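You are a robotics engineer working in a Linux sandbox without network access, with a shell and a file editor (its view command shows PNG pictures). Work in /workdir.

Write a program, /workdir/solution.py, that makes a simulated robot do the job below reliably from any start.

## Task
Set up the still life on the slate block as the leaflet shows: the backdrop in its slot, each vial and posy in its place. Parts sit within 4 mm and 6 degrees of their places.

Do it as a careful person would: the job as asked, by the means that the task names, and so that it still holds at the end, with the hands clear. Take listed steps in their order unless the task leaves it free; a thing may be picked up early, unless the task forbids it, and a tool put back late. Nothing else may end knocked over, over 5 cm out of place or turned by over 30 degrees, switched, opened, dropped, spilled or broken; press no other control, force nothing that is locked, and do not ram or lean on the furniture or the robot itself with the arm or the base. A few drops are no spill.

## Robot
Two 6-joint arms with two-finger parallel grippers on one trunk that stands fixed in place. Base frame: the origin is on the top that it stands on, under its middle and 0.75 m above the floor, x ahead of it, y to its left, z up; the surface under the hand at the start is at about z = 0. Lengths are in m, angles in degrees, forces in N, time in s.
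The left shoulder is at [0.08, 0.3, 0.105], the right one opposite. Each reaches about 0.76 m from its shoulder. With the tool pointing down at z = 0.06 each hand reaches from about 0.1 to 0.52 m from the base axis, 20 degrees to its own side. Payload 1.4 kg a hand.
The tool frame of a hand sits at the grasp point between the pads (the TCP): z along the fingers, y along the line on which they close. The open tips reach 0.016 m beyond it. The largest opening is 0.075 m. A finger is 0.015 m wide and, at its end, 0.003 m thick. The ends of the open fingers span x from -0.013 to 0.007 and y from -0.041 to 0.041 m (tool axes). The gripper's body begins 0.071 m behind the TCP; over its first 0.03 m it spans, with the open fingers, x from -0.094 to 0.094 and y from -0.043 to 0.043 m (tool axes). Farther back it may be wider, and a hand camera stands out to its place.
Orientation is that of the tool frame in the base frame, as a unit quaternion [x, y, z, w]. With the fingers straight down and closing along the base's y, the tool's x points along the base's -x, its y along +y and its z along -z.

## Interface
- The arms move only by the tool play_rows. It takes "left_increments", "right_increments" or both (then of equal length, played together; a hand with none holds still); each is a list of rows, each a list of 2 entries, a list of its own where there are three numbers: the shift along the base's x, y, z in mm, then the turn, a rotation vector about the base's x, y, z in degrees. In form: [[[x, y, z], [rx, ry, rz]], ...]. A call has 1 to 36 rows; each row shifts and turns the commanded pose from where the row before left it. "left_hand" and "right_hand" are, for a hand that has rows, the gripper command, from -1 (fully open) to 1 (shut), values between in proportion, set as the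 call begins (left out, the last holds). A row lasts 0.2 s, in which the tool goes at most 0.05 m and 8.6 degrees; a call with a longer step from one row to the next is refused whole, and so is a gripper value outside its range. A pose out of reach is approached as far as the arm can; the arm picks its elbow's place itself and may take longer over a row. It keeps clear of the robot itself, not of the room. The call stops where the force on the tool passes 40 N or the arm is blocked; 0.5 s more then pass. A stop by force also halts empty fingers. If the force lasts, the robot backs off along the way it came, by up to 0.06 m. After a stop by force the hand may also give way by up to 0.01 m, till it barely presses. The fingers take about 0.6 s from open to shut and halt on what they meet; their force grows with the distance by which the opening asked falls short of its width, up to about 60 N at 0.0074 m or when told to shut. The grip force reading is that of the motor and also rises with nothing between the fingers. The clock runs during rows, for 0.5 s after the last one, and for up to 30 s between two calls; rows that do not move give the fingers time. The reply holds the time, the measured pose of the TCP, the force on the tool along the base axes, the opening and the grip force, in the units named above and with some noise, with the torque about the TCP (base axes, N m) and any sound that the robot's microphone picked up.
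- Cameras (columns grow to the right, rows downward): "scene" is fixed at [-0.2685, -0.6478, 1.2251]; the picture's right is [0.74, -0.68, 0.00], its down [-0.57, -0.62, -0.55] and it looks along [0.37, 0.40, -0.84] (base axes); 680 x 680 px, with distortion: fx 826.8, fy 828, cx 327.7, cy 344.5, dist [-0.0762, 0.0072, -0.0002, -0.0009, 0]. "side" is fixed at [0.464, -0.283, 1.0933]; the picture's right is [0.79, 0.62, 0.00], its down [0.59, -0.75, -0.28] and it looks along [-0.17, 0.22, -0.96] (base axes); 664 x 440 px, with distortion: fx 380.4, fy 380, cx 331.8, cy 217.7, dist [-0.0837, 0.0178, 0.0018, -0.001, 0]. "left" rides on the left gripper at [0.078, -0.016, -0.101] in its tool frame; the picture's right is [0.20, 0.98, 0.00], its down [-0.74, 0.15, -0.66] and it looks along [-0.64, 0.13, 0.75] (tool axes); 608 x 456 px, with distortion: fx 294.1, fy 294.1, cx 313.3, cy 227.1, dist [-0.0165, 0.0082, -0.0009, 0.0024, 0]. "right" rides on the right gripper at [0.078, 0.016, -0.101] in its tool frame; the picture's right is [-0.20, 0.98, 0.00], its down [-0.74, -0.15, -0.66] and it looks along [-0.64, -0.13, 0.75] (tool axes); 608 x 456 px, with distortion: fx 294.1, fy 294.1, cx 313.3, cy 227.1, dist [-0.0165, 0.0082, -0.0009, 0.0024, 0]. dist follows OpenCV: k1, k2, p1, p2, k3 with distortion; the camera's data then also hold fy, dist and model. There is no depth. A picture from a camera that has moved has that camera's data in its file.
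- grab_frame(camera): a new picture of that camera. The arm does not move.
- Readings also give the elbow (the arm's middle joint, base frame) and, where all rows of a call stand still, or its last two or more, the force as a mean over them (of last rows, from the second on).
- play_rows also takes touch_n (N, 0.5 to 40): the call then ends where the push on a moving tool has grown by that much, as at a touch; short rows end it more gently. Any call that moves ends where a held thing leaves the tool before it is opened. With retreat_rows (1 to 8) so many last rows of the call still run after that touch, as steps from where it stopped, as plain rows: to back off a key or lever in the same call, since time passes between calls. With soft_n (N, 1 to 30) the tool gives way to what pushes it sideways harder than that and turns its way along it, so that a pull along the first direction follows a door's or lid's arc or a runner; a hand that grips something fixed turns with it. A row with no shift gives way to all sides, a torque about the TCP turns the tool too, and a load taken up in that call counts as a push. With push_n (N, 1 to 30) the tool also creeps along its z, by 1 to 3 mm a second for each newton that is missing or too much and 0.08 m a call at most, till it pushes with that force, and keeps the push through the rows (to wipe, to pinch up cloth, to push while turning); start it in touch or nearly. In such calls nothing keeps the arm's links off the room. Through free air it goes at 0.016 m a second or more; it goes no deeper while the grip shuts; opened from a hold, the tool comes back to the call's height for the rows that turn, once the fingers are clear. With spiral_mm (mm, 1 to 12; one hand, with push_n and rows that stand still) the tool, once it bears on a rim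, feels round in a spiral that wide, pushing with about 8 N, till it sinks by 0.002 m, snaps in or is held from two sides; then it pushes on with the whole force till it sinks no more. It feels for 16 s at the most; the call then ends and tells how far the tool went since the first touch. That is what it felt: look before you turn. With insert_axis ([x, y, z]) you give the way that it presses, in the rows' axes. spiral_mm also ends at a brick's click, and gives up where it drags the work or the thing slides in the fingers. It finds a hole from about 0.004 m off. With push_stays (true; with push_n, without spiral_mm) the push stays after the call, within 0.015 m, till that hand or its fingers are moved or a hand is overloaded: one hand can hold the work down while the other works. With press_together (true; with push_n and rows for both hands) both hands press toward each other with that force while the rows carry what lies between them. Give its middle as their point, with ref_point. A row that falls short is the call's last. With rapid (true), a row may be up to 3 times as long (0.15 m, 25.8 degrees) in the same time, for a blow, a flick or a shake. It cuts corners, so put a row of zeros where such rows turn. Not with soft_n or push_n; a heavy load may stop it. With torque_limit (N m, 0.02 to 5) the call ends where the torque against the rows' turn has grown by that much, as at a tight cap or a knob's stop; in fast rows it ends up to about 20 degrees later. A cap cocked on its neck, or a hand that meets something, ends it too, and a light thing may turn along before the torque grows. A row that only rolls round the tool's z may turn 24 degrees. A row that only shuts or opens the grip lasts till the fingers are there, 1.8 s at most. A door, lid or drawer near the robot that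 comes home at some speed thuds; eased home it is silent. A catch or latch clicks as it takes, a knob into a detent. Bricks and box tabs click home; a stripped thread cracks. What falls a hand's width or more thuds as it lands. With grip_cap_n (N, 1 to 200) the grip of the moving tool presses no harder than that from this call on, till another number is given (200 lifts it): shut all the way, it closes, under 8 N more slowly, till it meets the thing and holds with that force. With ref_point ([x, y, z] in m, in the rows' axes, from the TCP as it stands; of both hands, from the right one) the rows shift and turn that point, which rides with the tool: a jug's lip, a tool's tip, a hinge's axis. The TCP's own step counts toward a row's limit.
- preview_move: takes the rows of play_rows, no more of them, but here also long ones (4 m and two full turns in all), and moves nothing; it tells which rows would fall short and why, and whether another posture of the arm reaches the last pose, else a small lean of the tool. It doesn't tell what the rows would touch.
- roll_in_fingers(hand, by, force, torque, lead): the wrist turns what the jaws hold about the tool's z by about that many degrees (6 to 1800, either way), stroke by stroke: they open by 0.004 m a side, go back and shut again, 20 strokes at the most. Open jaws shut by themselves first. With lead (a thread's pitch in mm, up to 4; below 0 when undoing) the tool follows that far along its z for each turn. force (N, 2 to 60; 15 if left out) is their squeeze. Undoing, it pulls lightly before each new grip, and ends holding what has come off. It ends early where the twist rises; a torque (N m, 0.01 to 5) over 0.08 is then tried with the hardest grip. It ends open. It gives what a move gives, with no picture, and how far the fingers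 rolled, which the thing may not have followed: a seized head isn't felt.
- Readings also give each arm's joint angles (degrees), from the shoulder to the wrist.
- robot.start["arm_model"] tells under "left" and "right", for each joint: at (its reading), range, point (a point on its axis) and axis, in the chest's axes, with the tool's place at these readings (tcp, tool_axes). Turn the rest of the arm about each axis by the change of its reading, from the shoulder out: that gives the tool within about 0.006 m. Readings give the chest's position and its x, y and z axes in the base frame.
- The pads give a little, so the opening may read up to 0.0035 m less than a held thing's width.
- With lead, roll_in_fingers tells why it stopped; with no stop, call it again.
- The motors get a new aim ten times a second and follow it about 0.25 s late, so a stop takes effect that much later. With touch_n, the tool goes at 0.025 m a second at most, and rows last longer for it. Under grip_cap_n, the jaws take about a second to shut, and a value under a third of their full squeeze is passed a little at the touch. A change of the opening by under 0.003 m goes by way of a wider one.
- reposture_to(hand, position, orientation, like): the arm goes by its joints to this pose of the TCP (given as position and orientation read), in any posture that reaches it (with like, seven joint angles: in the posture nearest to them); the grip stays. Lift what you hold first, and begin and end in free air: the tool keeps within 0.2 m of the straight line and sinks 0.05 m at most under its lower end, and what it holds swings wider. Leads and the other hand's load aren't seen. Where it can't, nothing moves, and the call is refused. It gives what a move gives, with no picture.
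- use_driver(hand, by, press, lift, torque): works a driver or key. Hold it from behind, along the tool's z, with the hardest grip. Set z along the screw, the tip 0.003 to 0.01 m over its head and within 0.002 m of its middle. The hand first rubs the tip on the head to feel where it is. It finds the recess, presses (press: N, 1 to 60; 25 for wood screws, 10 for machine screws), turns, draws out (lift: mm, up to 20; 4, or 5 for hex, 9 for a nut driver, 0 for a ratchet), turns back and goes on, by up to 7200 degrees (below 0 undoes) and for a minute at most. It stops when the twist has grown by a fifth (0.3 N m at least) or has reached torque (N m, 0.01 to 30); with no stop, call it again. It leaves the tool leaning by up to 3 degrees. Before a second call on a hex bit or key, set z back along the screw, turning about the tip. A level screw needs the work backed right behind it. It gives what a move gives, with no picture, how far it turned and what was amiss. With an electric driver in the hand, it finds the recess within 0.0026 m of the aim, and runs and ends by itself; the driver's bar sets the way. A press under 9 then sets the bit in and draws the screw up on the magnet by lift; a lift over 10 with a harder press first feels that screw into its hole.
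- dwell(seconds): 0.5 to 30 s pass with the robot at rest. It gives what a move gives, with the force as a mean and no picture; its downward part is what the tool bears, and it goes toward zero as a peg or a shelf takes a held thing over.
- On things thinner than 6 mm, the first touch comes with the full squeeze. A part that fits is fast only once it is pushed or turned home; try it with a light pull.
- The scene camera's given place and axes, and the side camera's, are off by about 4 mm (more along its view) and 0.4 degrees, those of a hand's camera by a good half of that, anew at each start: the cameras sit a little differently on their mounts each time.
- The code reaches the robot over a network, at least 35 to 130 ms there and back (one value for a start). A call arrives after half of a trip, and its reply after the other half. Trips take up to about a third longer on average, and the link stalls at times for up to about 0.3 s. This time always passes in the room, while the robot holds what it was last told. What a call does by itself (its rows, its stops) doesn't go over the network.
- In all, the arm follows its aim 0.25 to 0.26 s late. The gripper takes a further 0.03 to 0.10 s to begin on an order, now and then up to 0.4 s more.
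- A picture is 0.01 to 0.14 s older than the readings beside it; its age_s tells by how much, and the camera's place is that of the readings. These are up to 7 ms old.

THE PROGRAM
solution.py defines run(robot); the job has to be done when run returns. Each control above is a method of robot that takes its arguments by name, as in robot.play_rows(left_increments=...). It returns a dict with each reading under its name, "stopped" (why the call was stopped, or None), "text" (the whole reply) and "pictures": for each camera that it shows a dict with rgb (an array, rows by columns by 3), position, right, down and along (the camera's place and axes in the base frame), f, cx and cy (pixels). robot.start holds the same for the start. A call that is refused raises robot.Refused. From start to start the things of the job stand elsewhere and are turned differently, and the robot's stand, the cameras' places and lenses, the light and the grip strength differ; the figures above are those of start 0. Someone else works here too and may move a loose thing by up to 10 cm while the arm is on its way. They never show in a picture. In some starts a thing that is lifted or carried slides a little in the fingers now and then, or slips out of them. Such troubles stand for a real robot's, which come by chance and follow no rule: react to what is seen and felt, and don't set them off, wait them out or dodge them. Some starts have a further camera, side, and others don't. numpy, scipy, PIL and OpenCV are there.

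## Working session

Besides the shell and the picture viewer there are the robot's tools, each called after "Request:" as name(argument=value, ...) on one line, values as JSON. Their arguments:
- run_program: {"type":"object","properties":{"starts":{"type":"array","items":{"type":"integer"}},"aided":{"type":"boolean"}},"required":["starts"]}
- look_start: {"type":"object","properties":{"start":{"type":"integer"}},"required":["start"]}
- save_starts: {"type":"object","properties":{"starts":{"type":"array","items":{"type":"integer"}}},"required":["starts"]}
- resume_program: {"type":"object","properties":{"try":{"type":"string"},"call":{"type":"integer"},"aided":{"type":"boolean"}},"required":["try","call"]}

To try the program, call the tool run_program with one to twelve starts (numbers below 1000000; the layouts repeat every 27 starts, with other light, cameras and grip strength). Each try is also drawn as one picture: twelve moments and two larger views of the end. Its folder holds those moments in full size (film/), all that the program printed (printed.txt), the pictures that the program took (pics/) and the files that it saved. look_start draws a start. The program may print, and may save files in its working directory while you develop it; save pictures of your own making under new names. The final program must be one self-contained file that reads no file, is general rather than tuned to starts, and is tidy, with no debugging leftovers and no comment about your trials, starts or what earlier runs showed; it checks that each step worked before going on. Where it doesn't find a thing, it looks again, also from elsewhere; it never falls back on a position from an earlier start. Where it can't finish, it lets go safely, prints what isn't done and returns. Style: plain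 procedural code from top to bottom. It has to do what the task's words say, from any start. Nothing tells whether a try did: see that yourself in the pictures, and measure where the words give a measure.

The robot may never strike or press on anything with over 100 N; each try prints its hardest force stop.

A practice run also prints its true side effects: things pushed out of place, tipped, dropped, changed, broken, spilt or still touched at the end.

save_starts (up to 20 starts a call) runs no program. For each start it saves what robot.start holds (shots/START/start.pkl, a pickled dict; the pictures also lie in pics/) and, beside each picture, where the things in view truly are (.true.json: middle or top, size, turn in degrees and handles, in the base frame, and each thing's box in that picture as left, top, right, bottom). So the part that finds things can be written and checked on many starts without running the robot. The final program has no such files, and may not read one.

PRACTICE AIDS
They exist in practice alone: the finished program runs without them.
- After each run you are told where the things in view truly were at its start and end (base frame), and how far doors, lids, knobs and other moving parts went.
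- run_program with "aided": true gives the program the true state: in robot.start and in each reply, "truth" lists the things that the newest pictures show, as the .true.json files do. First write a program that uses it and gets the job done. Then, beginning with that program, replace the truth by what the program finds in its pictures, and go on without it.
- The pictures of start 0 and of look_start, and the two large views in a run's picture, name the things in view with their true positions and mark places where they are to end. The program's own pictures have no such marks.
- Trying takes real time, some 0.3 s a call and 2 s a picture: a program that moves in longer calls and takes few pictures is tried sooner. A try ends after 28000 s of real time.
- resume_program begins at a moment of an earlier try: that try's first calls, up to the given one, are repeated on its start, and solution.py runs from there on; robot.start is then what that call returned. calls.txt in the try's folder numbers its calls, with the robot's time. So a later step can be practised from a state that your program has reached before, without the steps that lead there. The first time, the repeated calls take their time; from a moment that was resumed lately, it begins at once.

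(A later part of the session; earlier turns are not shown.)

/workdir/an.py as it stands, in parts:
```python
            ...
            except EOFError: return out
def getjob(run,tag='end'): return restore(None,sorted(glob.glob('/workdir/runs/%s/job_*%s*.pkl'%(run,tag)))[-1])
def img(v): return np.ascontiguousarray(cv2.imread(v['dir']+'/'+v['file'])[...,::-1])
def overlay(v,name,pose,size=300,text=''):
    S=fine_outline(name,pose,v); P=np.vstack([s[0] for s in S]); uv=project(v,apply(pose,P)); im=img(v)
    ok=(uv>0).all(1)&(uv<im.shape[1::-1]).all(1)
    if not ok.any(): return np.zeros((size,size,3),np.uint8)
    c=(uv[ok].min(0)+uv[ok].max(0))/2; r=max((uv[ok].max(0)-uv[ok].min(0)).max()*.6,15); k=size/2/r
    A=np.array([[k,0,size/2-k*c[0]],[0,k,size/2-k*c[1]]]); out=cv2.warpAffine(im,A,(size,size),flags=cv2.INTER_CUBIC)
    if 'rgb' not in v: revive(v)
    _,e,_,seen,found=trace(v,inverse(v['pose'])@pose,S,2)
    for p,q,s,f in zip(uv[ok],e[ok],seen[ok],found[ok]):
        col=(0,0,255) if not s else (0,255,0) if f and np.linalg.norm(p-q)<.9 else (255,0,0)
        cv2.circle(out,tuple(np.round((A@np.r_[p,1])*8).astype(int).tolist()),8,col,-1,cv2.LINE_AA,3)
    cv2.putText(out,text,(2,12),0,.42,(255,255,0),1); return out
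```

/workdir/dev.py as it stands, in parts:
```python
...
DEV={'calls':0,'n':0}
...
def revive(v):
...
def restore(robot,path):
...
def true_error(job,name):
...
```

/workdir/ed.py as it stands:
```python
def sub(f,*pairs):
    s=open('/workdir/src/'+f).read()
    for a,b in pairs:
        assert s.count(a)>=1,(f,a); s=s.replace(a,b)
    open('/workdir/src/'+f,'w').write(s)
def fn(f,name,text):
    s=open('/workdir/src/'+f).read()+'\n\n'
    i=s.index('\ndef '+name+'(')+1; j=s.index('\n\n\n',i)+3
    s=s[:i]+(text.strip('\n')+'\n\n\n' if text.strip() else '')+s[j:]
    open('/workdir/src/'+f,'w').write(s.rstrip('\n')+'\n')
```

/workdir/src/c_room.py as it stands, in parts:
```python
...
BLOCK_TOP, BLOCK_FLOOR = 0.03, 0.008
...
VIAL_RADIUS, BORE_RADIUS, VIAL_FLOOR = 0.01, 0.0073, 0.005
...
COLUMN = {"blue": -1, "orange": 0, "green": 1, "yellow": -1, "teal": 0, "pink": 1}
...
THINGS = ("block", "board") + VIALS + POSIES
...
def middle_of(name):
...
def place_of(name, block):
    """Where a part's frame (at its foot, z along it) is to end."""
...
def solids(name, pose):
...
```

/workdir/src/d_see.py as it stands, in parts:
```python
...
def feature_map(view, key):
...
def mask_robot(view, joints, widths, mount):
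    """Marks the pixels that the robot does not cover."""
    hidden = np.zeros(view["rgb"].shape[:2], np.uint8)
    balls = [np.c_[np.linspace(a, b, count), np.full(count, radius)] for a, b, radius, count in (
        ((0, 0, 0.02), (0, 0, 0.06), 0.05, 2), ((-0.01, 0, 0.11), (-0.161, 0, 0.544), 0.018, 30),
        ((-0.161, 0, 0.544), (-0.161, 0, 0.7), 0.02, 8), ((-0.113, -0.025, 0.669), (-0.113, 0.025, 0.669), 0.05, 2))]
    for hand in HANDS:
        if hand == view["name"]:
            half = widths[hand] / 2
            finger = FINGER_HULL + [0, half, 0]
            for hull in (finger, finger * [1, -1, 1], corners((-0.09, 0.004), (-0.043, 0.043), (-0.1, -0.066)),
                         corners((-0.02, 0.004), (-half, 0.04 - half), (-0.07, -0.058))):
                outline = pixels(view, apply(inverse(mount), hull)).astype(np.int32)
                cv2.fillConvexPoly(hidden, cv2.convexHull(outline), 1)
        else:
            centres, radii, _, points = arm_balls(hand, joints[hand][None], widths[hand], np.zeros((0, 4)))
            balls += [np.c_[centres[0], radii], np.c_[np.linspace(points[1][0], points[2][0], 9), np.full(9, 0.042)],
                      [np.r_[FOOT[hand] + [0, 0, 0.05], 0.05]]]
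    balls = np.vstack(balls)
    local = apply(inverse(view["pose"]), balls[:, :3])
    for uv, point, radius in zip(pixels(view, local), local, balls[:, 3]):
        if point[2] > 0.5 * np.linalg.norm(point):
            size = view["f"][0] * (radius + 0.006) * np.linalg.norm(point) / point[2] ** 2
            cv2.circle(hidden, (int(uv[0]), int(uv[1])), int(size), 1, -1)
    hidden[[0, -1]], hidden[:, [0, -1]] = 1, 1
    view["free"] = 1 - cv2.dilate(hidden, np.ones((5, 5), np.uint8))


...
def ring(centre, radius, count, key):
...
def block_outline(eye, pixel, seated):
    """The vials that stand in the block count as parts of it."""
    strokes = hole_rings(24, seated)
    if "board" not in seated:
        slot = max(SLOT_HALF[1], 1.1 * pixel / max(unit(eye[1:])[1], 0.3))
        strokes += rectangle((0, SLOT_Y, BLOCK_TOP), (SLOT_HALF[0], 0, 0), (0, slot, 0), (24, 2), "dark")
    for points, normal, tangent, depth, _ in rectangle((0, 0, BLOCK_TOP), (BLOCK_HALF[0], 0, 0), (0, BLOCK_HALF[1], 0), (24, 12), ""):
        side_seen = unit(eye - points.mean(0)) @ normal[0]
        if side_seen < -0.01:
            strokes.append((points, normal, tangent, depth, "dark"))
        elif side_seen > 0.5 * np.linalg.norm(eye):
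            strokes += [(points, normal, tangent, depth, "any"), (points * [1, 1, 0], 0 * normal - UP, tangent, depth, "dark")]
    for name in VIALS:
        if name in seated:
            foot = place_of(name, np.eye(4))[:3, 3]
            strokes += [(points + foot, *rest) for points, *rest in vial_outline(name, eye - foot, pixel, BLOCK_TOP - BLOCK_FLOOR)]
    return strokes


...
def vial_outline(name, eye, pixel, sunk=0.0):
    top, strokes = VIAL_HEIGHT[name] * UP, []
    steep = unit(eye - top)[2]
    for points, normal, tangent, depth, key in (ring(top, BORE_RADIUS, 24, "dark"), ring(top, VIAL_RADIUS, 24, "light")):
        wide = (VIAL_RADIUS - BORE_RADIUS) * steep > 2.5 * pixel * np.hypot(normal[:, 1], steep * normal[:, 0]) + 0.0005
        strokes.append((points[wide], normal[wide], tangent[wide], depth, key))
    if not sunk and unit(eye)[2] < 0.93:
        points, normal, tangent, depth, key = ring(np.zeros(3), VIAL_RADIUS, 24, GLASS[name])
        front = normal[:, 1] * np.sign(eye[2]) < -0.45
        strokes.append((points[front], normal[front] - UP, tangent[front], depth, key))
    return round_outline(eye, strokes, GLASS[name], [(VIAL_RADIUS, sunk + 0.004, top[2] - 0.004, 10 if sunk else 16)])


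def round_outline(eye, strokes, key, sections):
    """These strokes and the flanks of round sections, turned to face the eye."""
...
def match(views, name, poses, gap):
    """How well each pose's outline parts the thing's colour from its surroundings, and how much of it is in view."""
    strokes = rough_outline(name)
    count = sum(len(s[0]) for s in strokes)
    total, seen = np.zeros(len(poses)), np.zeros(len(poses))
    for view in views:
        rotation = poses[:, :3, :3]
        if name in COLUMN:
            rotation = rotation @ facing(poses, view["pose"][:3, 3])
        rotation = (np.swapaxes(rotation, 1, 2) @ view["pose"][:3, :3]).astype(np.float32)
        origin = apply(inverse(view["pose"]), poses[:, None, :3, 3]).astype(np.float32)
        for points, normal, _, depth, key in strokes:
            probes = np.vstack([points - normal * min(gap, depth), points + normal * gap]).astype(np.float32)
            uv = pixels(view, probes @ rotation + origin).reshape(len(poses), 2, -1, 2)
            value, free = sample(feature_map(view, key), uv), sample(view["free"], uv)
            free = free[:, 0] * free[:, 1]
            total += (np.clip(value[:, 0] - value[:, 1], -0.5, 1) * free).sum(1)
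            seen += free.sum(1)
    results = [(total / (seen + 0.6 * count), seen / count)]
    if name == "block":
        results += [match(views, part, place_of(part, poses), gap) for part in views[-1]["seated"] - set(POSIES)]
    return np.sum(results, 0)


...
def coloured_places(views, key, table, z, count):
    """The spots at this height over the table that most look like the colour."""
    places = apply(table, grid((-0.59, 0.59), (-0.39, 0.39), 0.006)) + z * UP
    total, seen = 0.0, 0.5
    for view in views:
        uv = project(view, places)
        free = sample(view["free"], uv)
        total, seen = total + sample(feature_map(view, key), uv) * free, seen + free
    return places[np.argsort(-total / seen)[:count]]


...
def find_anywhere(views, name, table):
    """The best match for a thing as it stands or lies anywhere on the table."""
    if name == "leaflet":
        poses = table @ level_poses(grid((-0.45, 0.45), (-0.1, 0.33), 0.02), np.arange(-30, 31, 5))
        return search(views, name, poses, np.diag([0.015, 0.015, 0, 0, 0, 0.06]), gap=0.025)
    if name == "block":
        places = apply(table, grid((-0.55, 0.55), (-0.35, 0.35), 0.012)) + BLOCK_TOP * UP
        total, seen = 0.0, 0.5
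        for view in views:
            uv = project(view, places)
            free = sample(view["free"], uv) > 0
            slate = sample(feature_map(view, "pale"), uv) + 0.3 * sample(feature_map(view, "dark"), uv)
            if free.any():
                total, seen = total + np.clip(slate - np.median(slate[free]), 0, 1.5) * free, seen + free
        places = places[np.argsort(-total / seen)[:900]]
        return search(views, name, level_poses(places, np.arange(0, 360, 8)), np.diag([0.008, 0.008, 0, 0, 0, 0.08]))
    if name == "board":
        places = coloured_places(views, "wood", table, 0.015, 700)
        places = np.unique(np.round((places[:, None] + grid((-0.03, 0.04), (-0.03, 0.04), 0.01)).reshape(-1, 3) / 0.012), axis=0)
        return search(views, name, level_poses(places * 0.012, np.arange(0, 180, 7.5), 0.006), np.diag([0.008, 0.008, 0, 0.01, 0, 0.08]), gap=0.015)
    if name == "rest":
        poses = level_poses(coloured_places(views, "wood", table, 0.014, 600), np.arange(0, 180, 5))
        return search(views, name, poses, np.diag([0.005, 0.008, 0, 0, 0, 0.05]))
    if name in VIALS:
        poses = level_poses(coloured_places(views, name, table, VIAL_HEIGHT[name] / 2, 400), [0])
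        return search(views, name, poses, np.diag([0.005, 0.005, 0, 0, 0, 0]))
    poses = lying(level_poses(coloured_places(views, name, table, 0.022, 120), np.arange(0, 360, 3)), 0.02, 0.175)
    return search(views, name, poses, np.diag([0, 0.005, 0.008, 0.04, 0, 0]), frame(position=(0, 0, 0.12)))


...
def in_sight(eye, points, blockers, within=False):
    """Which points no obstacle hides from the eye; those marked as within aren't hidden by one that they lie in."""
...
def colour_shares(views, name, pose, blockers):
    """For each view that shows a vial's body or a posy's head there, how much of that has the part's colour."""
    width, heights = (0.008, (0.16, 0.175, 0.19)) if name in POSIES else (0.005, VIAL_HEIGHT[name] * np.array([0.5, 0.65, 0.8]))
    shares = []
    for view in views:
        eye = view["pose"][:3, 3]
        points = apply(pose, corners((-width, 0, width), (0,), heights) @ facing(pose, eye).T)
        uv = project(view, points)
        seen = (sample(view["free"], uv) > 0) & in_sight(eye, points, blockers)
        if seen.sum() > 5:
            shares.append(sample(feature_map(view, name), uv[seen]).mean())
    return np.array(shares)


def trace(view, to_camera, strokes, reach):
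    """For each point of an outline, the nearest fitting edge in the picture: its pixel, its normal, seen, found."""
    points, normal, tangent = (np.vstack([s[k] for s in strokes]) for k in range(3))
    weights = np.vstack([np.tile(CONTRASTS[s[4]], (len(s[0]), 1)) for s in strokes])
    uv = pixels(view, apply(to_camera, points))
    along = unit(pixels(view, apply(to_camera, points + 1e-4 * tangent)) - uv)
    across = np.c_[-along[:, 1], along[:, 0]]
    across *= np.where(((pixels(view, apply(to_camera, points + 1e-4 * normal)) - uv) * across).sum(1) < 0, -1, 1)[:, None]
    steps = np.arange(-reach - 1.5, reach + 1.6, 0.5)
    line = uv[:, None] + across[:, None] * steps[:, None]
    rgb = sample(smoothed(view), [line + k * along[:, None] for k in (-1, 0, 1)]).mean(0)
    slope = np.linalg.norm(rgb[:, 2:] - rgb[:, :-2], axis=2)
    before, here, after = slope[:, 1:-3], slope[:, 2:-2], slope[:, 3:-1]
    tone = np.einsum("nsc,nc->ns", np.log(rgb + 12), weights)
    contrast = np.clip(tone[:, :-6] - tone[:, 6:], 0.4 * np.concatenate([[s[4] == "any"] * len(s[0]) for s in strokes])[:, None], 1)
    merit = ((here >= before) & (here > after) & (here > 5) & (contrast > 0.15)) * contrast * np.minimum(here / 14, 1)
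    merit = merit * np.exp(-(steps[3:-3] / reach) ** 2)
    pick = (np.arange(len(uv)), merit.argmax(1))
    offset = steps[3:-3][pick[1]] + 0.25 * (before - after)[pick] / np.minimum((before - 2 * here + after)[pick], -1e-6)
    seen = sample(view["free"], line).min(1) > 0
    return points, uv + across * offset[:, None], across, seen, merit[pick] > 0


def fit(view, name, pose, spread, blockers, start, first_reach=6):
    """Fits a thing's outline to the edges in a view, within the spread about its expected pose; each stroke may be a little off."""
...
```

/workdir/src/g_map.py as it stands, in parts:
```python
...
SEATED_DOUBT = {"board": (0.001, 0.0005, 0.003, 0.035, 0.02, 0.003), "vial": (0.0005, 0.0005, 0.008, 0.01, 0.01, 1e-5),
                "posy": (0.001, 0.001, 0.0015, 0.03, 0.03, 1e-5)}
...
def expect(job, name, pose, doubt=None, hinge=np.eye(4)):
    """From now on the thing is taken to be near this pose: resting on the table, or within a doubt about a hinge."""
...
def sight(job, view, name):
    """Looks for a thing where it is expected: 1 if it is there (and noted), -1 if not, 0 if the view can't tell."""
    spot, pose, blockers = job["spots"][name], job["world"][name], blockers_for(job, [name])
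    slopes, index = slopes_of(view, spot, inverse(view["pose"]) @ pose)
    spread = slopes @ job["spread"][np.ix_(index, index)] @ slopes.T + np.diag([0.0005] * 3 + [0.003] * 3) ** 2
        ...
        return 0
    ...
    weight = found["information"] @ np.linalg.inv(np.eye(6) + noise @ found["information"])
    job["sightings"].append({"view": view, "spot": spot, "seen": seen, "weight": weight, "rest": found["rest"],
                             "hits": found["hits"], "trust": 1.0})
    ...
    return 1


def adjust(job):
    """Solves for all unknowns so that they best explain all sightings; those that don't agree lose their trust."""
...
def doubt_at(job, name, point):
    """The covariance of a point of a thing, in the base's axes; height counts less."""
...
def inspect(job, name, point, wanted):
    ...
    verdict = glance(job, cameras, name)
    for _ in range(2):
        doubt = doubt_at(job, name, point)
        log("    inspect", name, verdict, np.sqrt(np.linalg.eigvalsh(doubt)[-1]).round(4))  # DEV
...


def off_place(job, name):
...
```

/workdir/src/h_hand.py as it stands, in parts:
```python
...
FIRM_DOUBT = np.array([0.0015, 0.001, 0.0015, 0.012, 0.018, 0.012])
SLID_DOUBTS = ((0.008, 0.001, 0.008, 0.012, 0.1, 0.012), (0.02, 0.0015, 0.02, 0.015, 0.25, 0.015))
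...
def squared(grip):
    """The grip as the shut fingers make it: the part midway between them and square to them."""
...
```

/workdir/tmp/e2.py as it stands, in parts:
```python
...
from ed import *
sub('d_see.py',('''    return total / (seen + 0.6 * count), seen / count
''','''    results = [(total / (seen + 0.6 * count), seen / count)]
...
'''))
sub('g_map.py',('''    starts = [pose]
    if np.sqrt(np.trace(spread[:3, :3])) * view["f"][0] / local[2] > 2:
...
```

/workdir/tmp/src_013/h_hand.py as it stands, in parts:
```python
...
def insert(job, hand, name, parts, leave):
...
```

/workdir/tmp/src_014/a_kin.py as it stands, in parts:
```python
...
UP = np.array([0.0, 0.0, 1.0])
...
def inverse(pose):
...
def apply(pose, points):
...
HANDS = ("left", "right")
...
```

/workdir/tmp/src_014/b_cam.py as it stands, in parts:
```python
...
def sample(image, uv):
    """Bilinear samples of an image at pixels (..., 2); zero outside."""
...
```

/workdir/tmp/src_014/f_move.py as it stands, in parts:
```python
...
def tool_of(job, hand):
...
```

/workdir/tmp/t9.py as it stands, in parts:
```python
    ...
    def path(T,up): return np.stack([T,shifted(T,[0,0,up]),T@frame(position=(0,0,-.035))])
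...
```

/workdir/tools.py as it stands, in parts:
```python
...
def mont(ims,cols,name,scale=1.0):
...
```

```bash
cd /workdir && cat > tmp/t17.py <<'E'
# replay block fits and posy reviews of run 014 with the new outlines
exec(open('/workdir/an.py').read())
import re
run=sys.argv[1]; job=getjob(run); L=open('/workdir/runs/%s/dev.txt'%run).read().split('\n')
ev=[]
for l in L:
    m=re.match(r'\[(\d+) .*?\] +(REVIEW|gripped|rest|down) (\w*)(.*)',l)
    if m: ev.append((int(m[1]),m[2],m[3],m[4]))
B=job['world']['block']; lim={'014_start1':700,'014_start26':524,'014_start6':684}.get(run,9999)
if lim<9999: B=getjob(run,'cal')['world']['block']; job=getjob(run)
def state(c):
    done=set(); held=None
    for k,t,n,_ in ev:
        if k<c:
            if t=='REVIEW': done.add(n)
            elif t=='gripped': done.discard(n); held=n
            else: held=None
    return done,held
old={id(v):f for n,v,f in job['log'] if n=='block'}
R=[]
for v in DEV['views'][40:]:
    if v['call']>lim: break
    done,held=state(v['call']); v['seated']=done; v['in hand']=None
    if not done: continue
    had='rgb' in v
    if not had: revive(v)
    local=apply(inverse(v['pose'])@B,middle_of('block'))
    if local[2]>.3*np.linalg.norm(local) and match([v],'block',B[None],.004)[1][0]>=.1:
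        bl=[s for n in done for s in solids(n,place_of(n,B))]+solids('leaflet',job['world']['leaflet'])
        f=fit(v,'block',B,np.diag([.003]*3+[.01]*3)**2,bl,B); o=old.get(id(v),dict(hits=0,visible=0,verdict=0))
        R.append((v['name'] in HANDS,f['hits'],f['visible'],o['hits'],o['visible'],v['file'][2:5],held))
    if not had: del v['rgb'],v['free']
for h in (0,1):
    a=np.array([r[1:5] for r in R if r[0]==h]); sh=a[:,0]/np.maximum(a[:,1],1); so=a[:,2]/np.maximum(a[:,3],1)
    print(run,h,len(a),'new +',((a[:,1]>=50)&(sh>=.55)|(a[:,1]>=25)&(sh>.75)).sum(),'share',np.percentile(sh[a[:,1]>=50],[5,25,50]).round(2) if (a[:,1]>=50).any() else '', 'old +',((a[:,3]>=50)&(so>=.55)).sum(),np.percentile(so[a[:,3]>=50],[5,25,50]).round(2) if (a[:,3]>=50).any() else '',[(r[5],r[1],r[2]) for r in R if r[0]==h and r[2]>=50 and r[1]<.55*r[2]][:8])
E
for s in 0 1 4 6; do OMP_NUM_THREADS=1 python tmp/t17.py 014_start$s; done & for s in 11 14 26; do OMP_NUM_THREADS=1 python tmp/t17.py 014_start$s; done; wait
```

```text
014_start11 0 96 new + 80 share [0.88 0.96 0.98] old + 19 [0.56 0.71 0.77] []
014_start11 1 68 new + 55 share [0.75 0.89 0.94] old + 27 [0.71 0.86 0.93] [('219', 29, 63)]
014_start0 0 100 new + 42 share [0.75 0.88 0.94] old + 16 [0.75 0.83 0.96] []
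014_start0 1 73 new + 54 share [0.65 0.85 0.92] old + 16 [0.66 0.82 0.91] [('107', 32, 66)]
014_start1 0 162 new + 74 share [0.57 0.99 1.  ] old + 17 [0.98 0.99 1.  ] [('249', 11, 90), ('255', 12, 86)]
014_start1 1 83 new + 70 share [0.7  0.77 0.82] old + 26 [0.51 0.58 0.88] [('154', 29, 61), ('201', 34, 64)]
014_start14 0 168 new + 110 share [0.85 0.97 0.98] old + 74 [0.8  0.83 0.85] []
014_start14 1 126 new + 108 share [0.81 0.94 0.98] old + 30 [0.75 0.91 0.96] []
014_start4 0 168 new + 21 share [0.3  0.44 0.95] old + 18 [0.11 0.12 0.15] [('078', 23, 72), ('081', 16, 53), ('087', 30, 68), ('090', 32, 71), ('118', 13, 52), ('122', 31, 72), ('125', 32, 72), ('128', 27, 71)]
014_start4 1 48 new + 25 share [0.44 0.51 0.56] old + 15 [0.5  0.85 0.94] [('136', 26, 55), ('148', 28, 65), ('160', 23, 64), ('164', 28, 63), ('176', 35, 64), ('180', 34, 64), ('192', 32, 64), ('196', 33, 64)]
014_start26 0 91 new + 83 share [0.79 0.92 0.95] old + 31 [0.66 0.73 0.87] []
014_start26 1 62 new + 54 share [0.67 0.85 0.96] old + 29 [0.48 0.94 0.99] [('099', 24, 52)]
014_start6 0 118 new + 42 share [0.95 0.96 1.  ] old + 11 [0.76 1.   1.  ] []
014_start6 1 72 new + 55 share [0.69 0.84 0.92] old + 24 [0.58 0.74 0.78] []
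```

```bash
cd /workdir && cat > tmp/t18.py <<'E'
exec(open('/workdir/an.py').read())
ims=[]
for run,ks,done in (('014_start4',(78,87),{'board'}),('014_start4',(122,136,148),{'board','blue'}),('014_start1',(249,),{'board','blue','green','orange'}),('014_start1',(154,201),{'board','blue','green'}),('014_start26',(99,),{'board'})):
    job=getjob(run); B=getjob(run,'cal')['world']['block']; job=getjob(run)
    for k in ks:
        v=DEV['views'][k-1]; revive(v); v['seated']=done; v['in hand']=None
        bl=[s for n in done for s in solids(n,place_of(n,B))]+solids('leaflet',job['world']['leaflet'])
        f=fit(v,'block',B,np.diag([.003]*3+[.01]*3)**2,bl,B)
        ims.append(overlay(v,'block',f['pose'],420,'%s %d %s %d/%d'%(run[4:],k,v['name'],f['hits'],f['visible']),bl))
mont(ims,3,'ov.png')
E
python - <<'E'
s=open('/workdir/an.py').read()
s=s.replace("size=300,text=''):","size=300,text='',bl=()):").replace("    for p,q,s,f in zip","    seen&=in_sight(v['pose'][:3,3],apply(pose,P),bl,(P[:,2]>.031)&(name=='block'))\n    for p,q,s,f in zip")
open('/workdir/an.py','w').write(s)
E
python tmp/t18.py
```

```text
(no output)
```

View /workdir/tmp/ov.png

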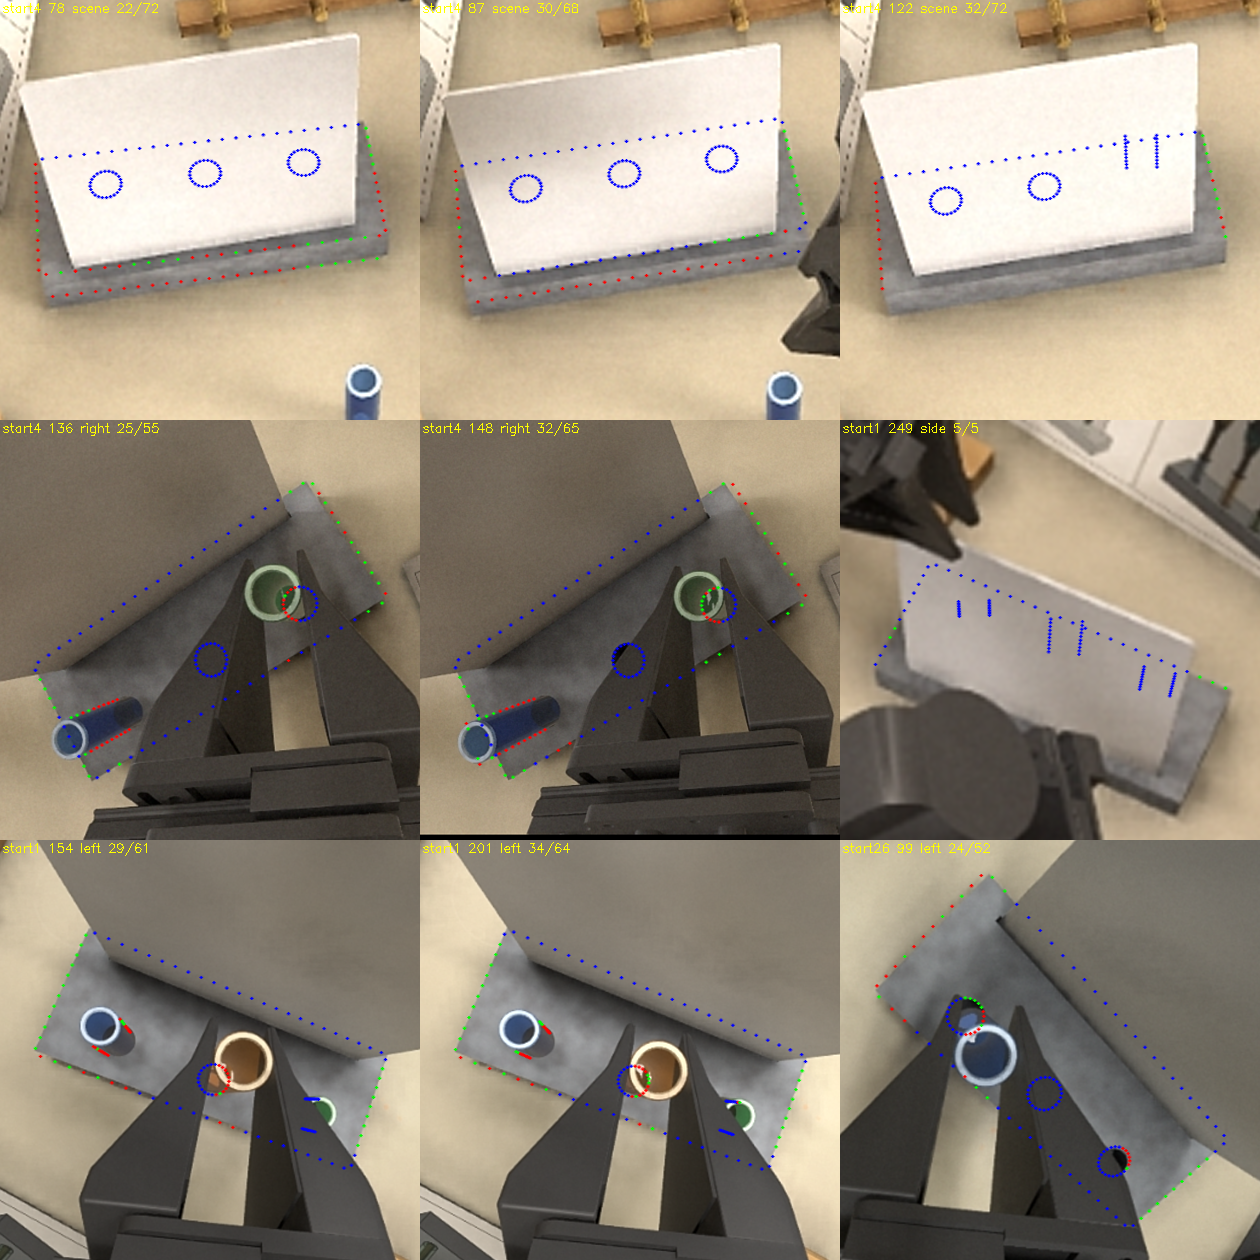

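```bash
cd /workdir && cat > tmp/e3.py <<'E'
import sys; sys.path.insert(0,'/workdir')
from ed import *
sub('d_see.py',('''        elif side_seen > 0.5 * np.linalg.norm(eye):
            strokes += [(points, normal, tangent, depth, "any"), (points * [1, 1, 0], 0 * normal - UP, tangent, depth, "dark")]
''','''        if side_seen * BLOCK_TOP > 4.4 * pixel:
            strokes.append((points * [1, 1, 0], 0 * normal - UP, tangent, depth, "dark"))
        if side_seen > 0.5 * np.linalg.norm(eye) and not (normal[0, 1] > 0 and "board" in seated):
            strokes.append((points, normal, tangent, depth, "any"))
'''),
('''    for points, normal, tangent, depth, key in (ring(top, BORE_RADIUS, 24, "dark"), ring(top, VIAL_RADIUS, 24, "light")):
        wide = (VIAL_RADIUS - BORE_RADIUS) * steep > 2.5 * pixel * np.hypot(normal[:, 1], steep * normal[:, 0]) + 0.0005
        strokes.append((points[wide], normal[wide], tangent[wide], depth, key))
''','''    points, normal, tangent, depth, _ = ring(top, (BORE_RADIUS + VIAL_RADIUS) / 2, 24, "")
    half_rim = np.maximum(1.1 * pixel * np.hypot(normal[:, 1] / max(steep, 0.01), normal[:, 0]), (VIAL_RADIUS - BORE_RADIUS) / 2)
    sharp = half_rim < (0.0024 if sunk else 0.0014)
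    for way, key in ((-1, "dark"), (1, "light")):
        strokes.append(((points + way * half_rim[:, None] * normal)[sharp], normal[sharp], tangent[sharp], depth, key))
    if sunk and steep > 0.93:
        return round_outline(eye, strokes, "", [])
'''))
E
python tmp/e3.py; sed -i "s/        bl=\[s for n in done for s in solids(n,place_of(n,B))\]+/        bl=[s for n in done|({held}\&set(VIALS)) for s in solids(n,place_of(n,B))]+/" tmp/t17.py
for s in 0 1 4 6; do OMP_NUM_THREADS=1 python tmp/t17.py 014_start$s; done & for s in 11 14 26; do OMP_NUM_THREADS=1 python tmp/t17.py 014_start$s; done; wait
cat > tmp/t19.py <<'E'
# replay reviews and in-hand measures with the present code
exec(open('/workdir/an.py').read())
import re
run=sys.argv[1]; L=open('/workdir/runs/%s/dev.txt'%run).read().split('\n')
def redo(job,name,views):
    job['sightings']=[s for s in job['sightings'] if not any(s['view'] is v for v in views)]; out=[]
    for v in views:
        if 'rgb' not in v: revive(v)
        if not any(v is w for w in job['views']): job['views'].append(v)
        v['seated']=set(job['done']); v['in hand']=job['held'].get(v['name'],[None])[0]
    adjust(job)
    for v in views:
        b=sight(job,v,'block'); n=len(job['log']); r=sight(job,v,name); adjust(job)
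        f=job['log'][-1][2]; out.append('%s%d%+d'%(v['name'][:2],b,r)+(':%d/%d'%(f['hits'],f['visible']) if len(job['log'])>n else ''))
    return ' '.join(out)
if sys.argv[2]=='r':
    job=getjob(run); job['done']=set(THINGS[1:]); last=0
    job['sightings']=[s for s in job['sightings'] if s['view']['call']<70 or s['name']=='block']
    for l in L:
        m=re.match(r'\[(\d+) .*?\] +(\w+) ?(\w*)(.*)',l)
        if m and m[2]=='REVIEW' and m[3]=='pink':
            c=int(m[1]); views=[v for v in DEV['views'] if max(last,c-8)<v['call']<=c]
            job['done'].discard('pink'); expect(job,'pink',place_of('pink',job['world']['block']),SEATED_DOUBT['posy']); t=redo(job,'pink',views)
            print(c,(1000*off_place(job,'pink')@job['world']['block'][:3,:3]).round(1)[:2],'sd %.1f'%(1000*np.sqrt(np.linalg.eigvalsh(doubt_at(job,'pink',middle_of('pink')))[-1])),'was',re.sub(' +',' ',m[4]),t)
        if m and m[2] in('REVIEW','rest'): last=int(m[1])
else:
    for p in sorted(glob.glob('/workdir/runs/%s/job_*'%run)):
        name=p[:-4].split('_')[-1]
        if name not in COLUMN: continue
        job=restore(None,p); hand=next(iter(job['held'])); c=DEV['calls']; was=true_error(job,name); grip=job['held'][hand][1]
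        views=[job['views'][-1]]
        for v in job['views'][-2::-1]:
            if v['call']==views[0]['call']-1 and v['name'] not in [w['name'] for w in views]: views.insert(0,v)
            else: break
        sp=job['spots'].get(name)
        if sp is None: expect(job,name,tool_of(job,hand)@inverse(squared(grip)),SLID_DOUBTS[0],squared(grip))
        else: expect(job,name,sp['pose'],SLID_DOUBTS[0],sp['hinge'])
        t=redo(job,name,views); index=job['spots'][name]['index']; sl,spread=job['value'][index],job['spread'][np.ix_(index,index)]
        chi=sl@np.linalg.solve(spread+np.diag(FIRM_DOUBT)**2,sl)
        if chi<12: job['doubt'][index]=FIRM_DOUBT; adjust(job)
        print(re.sub(' +',' ','%s %d %s chi %.0f %s was %s %s'%(run[9:],c,name,chi,true_error(job,name),was,t)))
E
OMP_NUM_THREADS=1 python tmp/t19.py 014_start14 r & OMP_NUM_THREADS=1 python tmp/t19.py 014_start0 r; OMP_NUM_THREADS=1 python tmp/t19.py 014_start26 r; wait
```

```text
014_start0 0 100 new + 44 share [0.84 0.91 0.93] old + 16 [0.75 0.83 0.96] []
014_start0 1 73 new + 52 share [0.71 0.81 0.88] old + 16 [0.66 0.82 0.91] [('107', 32, 66)]
014_start11 0 96 new + 75 share [0.82 0.9  0.95] old + 19 [0.56 0.71 0.77] []
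014_start11 1 68 new + 55 share [0.71 0.85 0.91] old + 27 [0.71 0.86 0.93] [('219', 53, 122)]
014_start1 0 162 new + 80 share [0.93 1.   1.  ] old + 17 [0.98 0.99 1.  ] [('249', 11, 90), ('255', 12, 86)]
014_start1 1 83 new + 70 share [0.77 0.83 0.9 ] old + 26 [0.51 0.58 0.88] []
014_start14 0 168 new + 101 share [0.95 0.98 0.98] old + 74 [0.8  0.83 0.85] []
014_start14 1 126 new + 109 share [0.78 0.85 0.91] old + 30 [0.75 0.91 0.96] []
014_start4 0 168 new + 89 share [0.98 0.98 0.98] old + 18 [0.11 0.12 0.15] []
014_start4 1 48 new + 41 share [0.61 0.64 0.68] old + 15 [0.5  0.85 0.94] []
014_start26 0 91 new + 84 share [0.89 0.94 0.97] old + 31 [0.66 0.73 0.87] []
014_start26 1 62 new + 53 share [0.76 0.85 0.9 ] old + 29 [0.48 0.94 0.99] []
014_start6 0 118 new + 54 share [0.99 1.   1.  ] old + 11 [0.76 1.   1.  ] []
014_start6 1 72 new + 44 share [0.68 0.81 0.89] old + 24 [0.58 0.74 0.78] []
386 [-0.8  1.5] sd 1.5 was  5 [-0.4 1.2 0.5] true [0.3 1.7 2. ] tilt 0 le1+0:10/20 ri1+1:16/19 sc0+0:0/0 si0+1:0/0 le1+1:18/19 le1+0:14/14
497 [-0.9  0.5] sd 3.3 was  2 [-5.3 -5.2 -0.2] true [0.3 1.7 2. ] tilt 0 ri1+0:0/0 sc1+0:0/0 si0+1:0/0 le1+1:40/40 le1+1:12/12
523 [-0.1  1.3] sd 0.8 was  4 [ 0.8 1.2 -0. ] true [0.3 1.7 2. ] tilt 0 ri1+1:40/40 sc0+0:0/0 si0+1:0/0 le1+1:35/36 le1+1:39/40
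648 [-2.3  2.7] sd 0.8 was  5 [-2.1 3.1 -0.2] true [-2.3 2.7 2. ] tilt 3 le1+1:30/33 ri1+1:17/17 sc1+1:31/31 si0+1:0/0 le1+1:40/40 le1+1:40/40
675 [-0.4 -0.9] sd 0.7 was  5 [-0.7 0.1 -0.7] true [-0.6 0.1 2. ] tilt 0 le1+1:18/21 sc1+1:24/25 si0+1:0/0 le1+1:40/40 le1+1:40/40
702 [-0.4 -0.8] sd 0.8 was  4 [-0.9 0.7 -0.4] true [-0.6 0.1 2. ] tilt 0 le1+0 sc1+1:28/29 si0+1:0/0 le1+1:39/40 le1+1:40/40
770 [-0.5 -0.7] sd 0.8 was  4 [-0.5 -0.4 -0.5] true [-0.3 -0.9 2. ] tilt 0 le1+1:39/40 sc1+1:0/0 si0+1:0/0 le1+1:40/40 ri1+1:35/35
583 [0.2 0. ] sd 3.2 was  2 [-0.2 2.8 0.1] true [-0. 0.9 2. ] tilt 0 le1+1:40/40 sc1+1:14/14 si0+1:0/0 le1+0:3/3 le1+0:5/5
607 [0.  0.8] sd 0.8 was  2 [-0.1 3.6 -0.2] true [-0. 0.9 2. ] tilt 0 le1+0:0/0 sc1+1:37/37 si0+1:0/0 le1+0:5/5 le1+1:16/16
632 [-0.8 -0.6] sd 3.2 was  2 [-4.3 8.6 -0.3] true [-1.3 0.3 2. ] tilt 0 le1+1:42/42 sc1+1:0/0 si0+1:0/0 le1+0:7/7 le1+0:6/6
657 [-0.8  4.3] sd 0.8 was  4 [-1.3 2.9 0.4] true [-1.3 3.5 2. ] tilt 3 le1+1:42/42 sc1+1:0/0 si0+1:0/0 le1+1:36/42 le1+1:38/39
678 [-0.8 -0.5] sd 0.8 was  4 [-4. 4.5 0.3] true [-0.7 -1. 2. ] tilt 0 le1+1:42/42 sc1+1:0/0 si0+1:0/0 le1+1:13/13 le1+1:25/25
699 [-0.   4.6] sd 0.8 was  4 [-0.2 2.6 -0.5] true [0. 4.1 2. ] tilt 3 le1+1:40/40 sc1+1:0/0 si0+1:0/0 le1+1:37/42 le1+1:42/42
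723 [0.2 0.2] sd 3.2 was  3 [ 0.5 -5.5 -0.1] true [0. 4.1 2. ] tilt 3 le1+0 sc1+1:17/18 si0+1:0/0 le1+1:42/42 le1+0:8/8
744 [-0.5 -0.2] sd 3.2 was  1 [-0.8 0. -0.1] true [-2.5 2.8 2. ] tilt 3 le1+1:42/42 sc1+1:0/0 si0+1:0/0 le1+0:5/5 le1+0:5/5
768 [-2.6  3.2] sd 0.8 was  2 [-1.7 -2.6 -0. ] true [-2.5 2.8 2. ] tilt 3 le1+0:10/10 sc1+1:36/37 si0+1:0/0 le1+1:17/17 le1+0:4/4
793 [-0.6  5.3] sd 0.8 was  4 [-0.6 2.7 -0.7] true [-0.9 4.4 2. ] tilt 4 le1+1:41/41 sc1+1:0/0 si0+1:0/0 le1+1:42/42 le1+1:41/42
817 [-0.8  4.5] sd 1.6 was  3 [-1.2 -0.1 -0.5] true [-0.9 4.4 2. ] tilt 4 le1+0 sc1+1:37/37 si0+1:0/0 le1+1:35/42 le1+0:14/14
```

```bash
cd /workdir && grep -n '"free"' src/*.py | cut -c1-170 && cat > tmp/e4.py <<'E'
import sys; sys.path.insert(0,'/workdir')
from ed import *
sub('d_see.py',('''    """Marks the pixels that the robot does not cover."""
    hidden = np.zeros(view["rgb"].shape[:2], np.uint8)
''','''    """Notes for each pixel how many centimetres the view is free of the robot."""
    free = np.full(view["rgb"].shape[:2], 255, np.uint8)
'''),
("cv2.fillConvexPoly(hidden, cv2.convexHull(outline), 1)","cv2.fillConvexPoly(free, cv2.convexHull(outline), 0)"),
('''    local = apply(inverse(view["pose"]), balls[:, :3])
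    for uv''','''    balls = balls[np.argsort(-np.linalg.norm(balls[:, :3] - view["pose"][:3, 3], axis=1))]
    local, beyond = apply(inverse(view["pose"]), balls[:, :3]), free.copy()
    for uv'''),
('''            cv2.circle(hidden, (int(uv[0]), int(uv[1])), int(size), 1, -1)
    hidden[[0, -1]], hidden[:, [0, -1]] = 1, 1
    view["free"] = 1 - cv2.dilate(hidden, np.ones((5, 5), np.uint8))
''','''            cv2.circle(beyond, (int(uv[0]), int(uv[1])), int(size), max(100 * (np.linalg.norm(point) - radius) - 4, 0), -1)
    free[[0, -1]], free[:, [0, -1]] = 0, 0
    view["free"] = cv2.erode(np.minimum(free, beyond), np.ones((5, 5), np.uint8))


def uncovered(view, uv, distance=2.54):
    return sample(view["free"], uv) > 100 * distance
'''),
('''value, free = sample(feature_map(view, key), uv), sample(view["free"], uv)
            free = free[:, 0] * free[:, 1]
''','''value, free = sample(feature_map(view, key), uv), uncovered(view, uv).all(1)
'''),
('free = sample(view["free"], uv) > 0','free = uncovered(view, uv)'),
('free = sample(view["free"], uv)\n','free = uncovered(view, uv)\n'),
('seen = (sample(view["free"], uv) > 0) & in_sight','seen = uncovered(view, uv, np.linalg.norm(points - eye, axis=1)) & in_sight'),
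('seen = sample(view["free"], line).min(1) > 0','seen = uncovered(view, line, np.linalg.norm(apply(to_camera, points), axis=1)[:, None]).all(1)'))
sub('g_map.py',('''    for _ in range(2):
        doubt = doubt_at''','''    for _ in range(2 if wanted > 0.0015 else 4):
        doubt = doubt_at'''))
E
python tmp/e4.py; for s in 0 1 4 6; do OMP_NUM_THREADS=1 python tmp/t19.py 014_start$s m; done > tmp/o1.txt 2>&1 & (OMP_NUM_THREADS=1 python tmp/t19.py 014_start14 r; for s in 11 14 26; do OMP_NUM_THREADS=1 python tmp/t19.py 014_start$s m; done); wait; cat tmp/o1.txt
```

```text
src/d_see.py:68:    view["free"] = 1 - cv2.dilate(hidden, np.ones((5, 5), np.uint8))
src/d_see.py:224:            value, free = sample(feature_map(view, key), uv), sample(view["free"], uv)
src/d_see.py:263:        free = sample(view["free"], uv)
src/d_see.py:285:            free = sample(view["free"], uv) > 0
src/d_see.py:342:        seen = (sample(view["free"], uv) > 0) & in_sight(eye, points, blockers)
src/d_see.py:367:    seen = sample(view["free"], line).min(1) > 0
src/g_map.py:60:        del old["rgb"], old["free"]
583 [0.1 0.7] sd 0.8 was  2 [-0.2 2.8 0.1] true [-0. 0.9 2. ] tilt 0 le1+1:40/40 sc1+1:14/14 si0+1:0/0 le1+1:41/42 le1+1:38/42
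607 [0.  0.8] sd 0.8 was  2 [-0.1 3.6 -0.2] true [-0. 0.9 2. ] tilt 0 le1+1:34/36 sc1+1:37/37 si0+1:0/0 le1+1:40/42 le1+1:41/42
632 [-1.3  0.4] sd 0.7 was  2 [-4.3 8.6 -0.3] true [-1.3 0.3 2. ] tilt 0 le1+1:42/42 sc1+1:0/0 si0+1:0/0 le1+1:40/42 le1+1:38/42
657 [-0.9  4.3] sd 0.8 was  4 [-1.3 2.9 0.4] true [-1.3 3.5 2. ] tilt 3 le1+1:42/42 sc1+1:0/0 si0+1:0/0 le1+1:37/42 le1+1:42/42
678 [-0.8 -0.6] sd 0.8 was  4 [-4. 4.5 0.3] true [-0.7 -1. 2. ] tilt 0 le1+1:42/42 sc1+1:0/0 si0+1:0/0 le1+1:41/42 le1+1:40/42
699 [-0.   4.6] sd 0.8 was  4 [-0.2 2.6 -0.5] true [0. 4.1 2. ] tilt 3 le1+1:40/40 sc1+1:0/0 si0+1:0/0 le1+1:39/42 le1+1:42/42
723 [0.  4.3] sd 0.8 was  3 [ 0.5 -5.5 -0.1] true [0. 4.1 2. ] tilt 3 le1+0 sc1+1:17/18 si0+1:0/0 le1+1:42/42 le1+1:41/42
744 [-2.4  3.1] sd 0.8 was  1 [-0.8 0. -0.1] true [-2.5 2.8 2. ] tilt 3 le1+1:42/42 sc1+1:0/0 si0+1:0/0 le1+1:38/42 le1+1:38/42
768 [-2.7  2.9] sd 0.8 was  2 [-1.7 -2.6 -0. ] true [-2.5 2.8 2. ] tilt 3 le1+1:38/42 sc1+1:39/39 si0+1:0/0 le1+1:42/42 le1+1:40/42
793 [-0.6  5.3] sd 0.8 was  4 [-0.6 2.7 -0.7] true [-0.9 4.4 2. ] tilt 4 le1+1:41/41 sc1+1:0/0 si0+1:0/0 le1+1:42/42 le1+1:41/42
817 [-0.8  4.8] sd 0.8 was  3 [-1.2 -0.1 -0.5] true [-0.9 4.4 2. ] tilt 4 le1+0 sc1+1:37/37 si0+1:0/0 le1+1:36/42 le1+1:41/42
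11 243 blue chi 1 [-0.1 -0.8 0.3] tilt 0.7/0 was [-0.1 -0.8 0.3] tilt 0.7/0 ri1+1:27/28 sc1+0 si1+0 le1+0:23/48
11 288 green chi 0 [-0.5 0.1 -0. ] tilt 0.7/1 was [-0.5 0.1 0. ] tilt 0.5/1 le1+1:23/23 sc1+0:0/0 si1+0 ri1+1:29/48
11 332 orange chi 0 [-0.4 0.4 0.1] tilt 0.4/0 was [-0.4 0.2 -0.4] tilt 0.5/0 le1+1:30/30 sc1+0:5/5 si0+0 ri1+1:35/37
11 384 yellow chi 0 [ 0.3 -0.1 -1.5] tilt 1.0/1 was [ 0.2 -0.3 -1.5] tilt 1.0/1 le1+1:49/49 sc1+1:40/40 si1+0:0/0 ri1+1:0/0
11 433 teal chi 21 [ 0.1 0.4 -0.7] tilt 5.3/5 was [ 0.3 0.3 -0.3] tilt 5.1/5 le1+1:51/51 sc1+1:16/16 si0+1:0/0 ri0+1:34/34
11 480 pink chi 13 [-0.4 0.6 -0.1] tilt 4.4/4 was [ 0.1 0.4 -1.9] tilt 4.4/4 le1+1:48/50 sc1+1:0/0 si1+1:30/30 ri0+1:0/0
14 237 blue chi 1 [0.1 0.3 0.4] tilt 0.5/0 was [0.5 0.2 0.3] tilt 0.6/0 ri1+1:27/27
14 286 orange chi 0 [ 0.1 -0. -0.9] tilt 0.8/1 was [ 0.6 0.2 -0.8] tilt 0.9/1 sc1+0 si1+0 le1+1:32/35
14 331 green chi 1 [-0.2 0.1 0.3] tilt 0.2/0 was [0.1 0.1 0.1] tilt 0.2/0 sc1+0 si0+0 ri1+1:28/48
14 375 yellow chi 1 [ 0.8 1. -0. ] tilt 0.3/1 was [ 0.6 1.1 -0.1] tilt 0.3/1 le1+1:45/45 sc1+1:22/22 si0+0:0/0 ri0+1:34/34
14 423 teal chi 1 [-0. 0.4 -0.3] tilt 0.9/1 was [ 0.2 0. -0.5] tilt 0.9/1 le1+1:50/50 sc1+1:19/19 si0+1:0/0 ri0+0:0/0
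14 509 pink chi 2 [ 0.5 0.5 -1.2] tilt 0.7/5 was [ 0.5 0.5 -1.2] tilt 0.7/5 sc1+1:0/0 si0+0 le0+1:35/36
14 563 pink chi 1 [ 0.3 -0.5 -0.5] tilt 0.6/1 was [ 0.4 -0.5 -0.5] tilt 0.6/1 sc1+1:0/0 si0+0 le0+1:34/34
26 225 blue chi 0 [-0.6 1.2 0.2] tilt 0.7/1 was [0.4 0.6 0.1] tilt 2.2/1 ri1+1:27/27 sc1+0 si1+0 le0+1:32/48
26 271 orange chi 1 [-0.2 0.9 0.3] tilt 0.4/1 was [-0.2 1.4 0.4] tilt 0.5/1 sc1+0 si1+0 le1+1:33/48
26 318 green chi 1 [-0.3 0.4 -0.3] tilt 0.2/1 was [ 0.2 -0.1 -0.2] tilt 0.4/1 sc1+0 si1+0 le1+1:32/48
26 427 yellow chi 63 [-0.5 1.6 -1.1] tilt 15.0/17 was [-0.4 1.9 3.2] tilt 15.2/17 ri1+1:44/46
26 513 teal chi 1 [ 0.2 0.1 -0.5] tilt 0.2/0 was [ 0.2 0.1 -0.7] tilt 0.2/0 sc1+1:38/38 si1+1:0/0 le0+1:30/35
26 625 pink chi 5 [ 0.4 -0.4 -2.6] tilt 1.3/2 was [ 0.3 -0.4 -2.6] tilt 1.3/2 ri1+1:32/32 sc1+1:20/20 si0+1:0/0 le0+1:18/18
0 215 green chi 0 [1. 0.1 0.1] tilt 0.5/0 was [1.1 0.1 0.1] tilt 0.6/0 le1+1:19/21 sc1+0 si0+0 ri0+1:34/48
0 264 blue chi 1 [ 0.4 -0.7 -0.8] tilt 0.5/1 was [ 0.5 -0.8 -0.9] tilt 0.5/1 le1+1:24/26 sc0+0 si1+0 ri1+1:28/48
0 308 orange chi 4 [ 1.1 -0.6 -0.1] tilt 0.8/1 was [ 0.7 -0.8 -0.5] tilt 0.7/1 le1+1:30/31 sc0+0 si0+0 ri1+1:34/37
0 364 pink chi 0 [-0.3 -0.6 -0.3] tilt 0.5/1 was [ 0.6 -1.1 -0.7] tilt 0.7/1 le1+1:39/39
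0 410 teal chi 1 [ 0.8 -0.7 -0.8] tilt 0.3/1 was [ 0.8 -0.7 -0.8] tilt 0.3/1 sc1+1:0/0 si0+0 ri0+1:32/36
0 453 yellow chi 0 [-0. 0.5 0.3] tilt 0.3/0 was [0.1 0.6 0.1] tilt 0.3/0 sc0+0:0/0 si0+0 ri0+1:30/36
1 192 blue chi 2 [-0.3 0.2 -0.6] tilt 0.9/1 was [ 0.3 0.1 -1.1] tilt 0.9/1 ri1+1:25/25
1 270 green chi 1 [-0.6 1.1 -1. ] tilt 0.3/1 was [-0.2 0.4 -1. ] tilt 0.7/1 sc1+0 si0+0 le1+1:29/48
1 328 orange chi 0 [ 1.3 -0.2 -0. ] tilt 0.1/0 was [0.8 2.4 0. ] tilt 0.2/0 sc1+0:11/11 si0+0:0/0 le1+0:26/48
1 407 orange chi 0 [-0.2 0.2 -0.5] tilt 0.4/0 was [ 2.2 6.5 -1.7] tilt 5.1/0 sc1+0:11/11 si0+0:0/0 le1+1:28/48
1 473 orange chi 8 [-0.4 0.6 -0.1] tilt 1.6/3 was [-0.1 0.4 -0.2] tilt 1.4/3 ri1+1:29/29
1 599 yellow chi 19 [-0.2 0.6 4. ] tilt 6.0/6 was [0. 0.1 1.6] tilt 5.8/6 ri1+1:46/51 sc1+1:1/1 si0+1:28/28 le0+0
1 689 teal chi 0 [-0.9 1.9 1.7] tilt 0.5/1 was [-0.8 1.9 1.7] tilt 0.5/1 sc1+1:0/0 si0+1:30/30 le0+1:35/35
4 215 blue chi 2 [-1. -0.3 -0.9] tilt 0.5/0 was [-1.1 -0.3 -0.8] tilt 0.4/0 le1+1:22/27 sc1+0:0/0 si1+0 ri1+1:32/35
4 293 green chi 1 [-0.9 -1.1 -0.1] tilt 0.3/0 was [-0.3 -0.6 0.2] tilt 0.5/0 le1+1:21/21 sc1+0 si0+0 ri1+1:28/48
6 327 blue chi 20 [1. 0.5 0.4] tilt 0.1/2 was [1.8 1.2 0.7] tilt 2.7/2 le1+1:26/29 sc1+0 si1+0 ri1+1:29/48
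6 372 green chi 1 [-0.4 0.7 -1.3] tilt 0.1/0 was [-0.7 0.3 -1.2] tilt 0.2/0 le1+1:22/25 sc1+0:0/0 si0+0 ri1+1:30/48
6 416 orange chi 3 [ 1.6 1. -2. ] tilt 0.6/1 was [ 0.7 1.3 -1.2] tilt 0.8/1 le1+1:24/29 sc1+0:0/0 si0+0 ri1+1:35/37
6 545 pink chi 2 [-0.7 0.3 -1.8] tilt 10.5/10 was [-0.9 0.3 -1.9] tilt 10.6/10 le1+1:51/51 sc1+1:0/0 si0+1:0/0 ri0+1:35/35
6 671 teal chi 68 [-1. -0.5 -3.7] tilt 9.8/9 was [-1.2 -1.3 -6.8] tilt 10.4/9 le0+1:37/38
```

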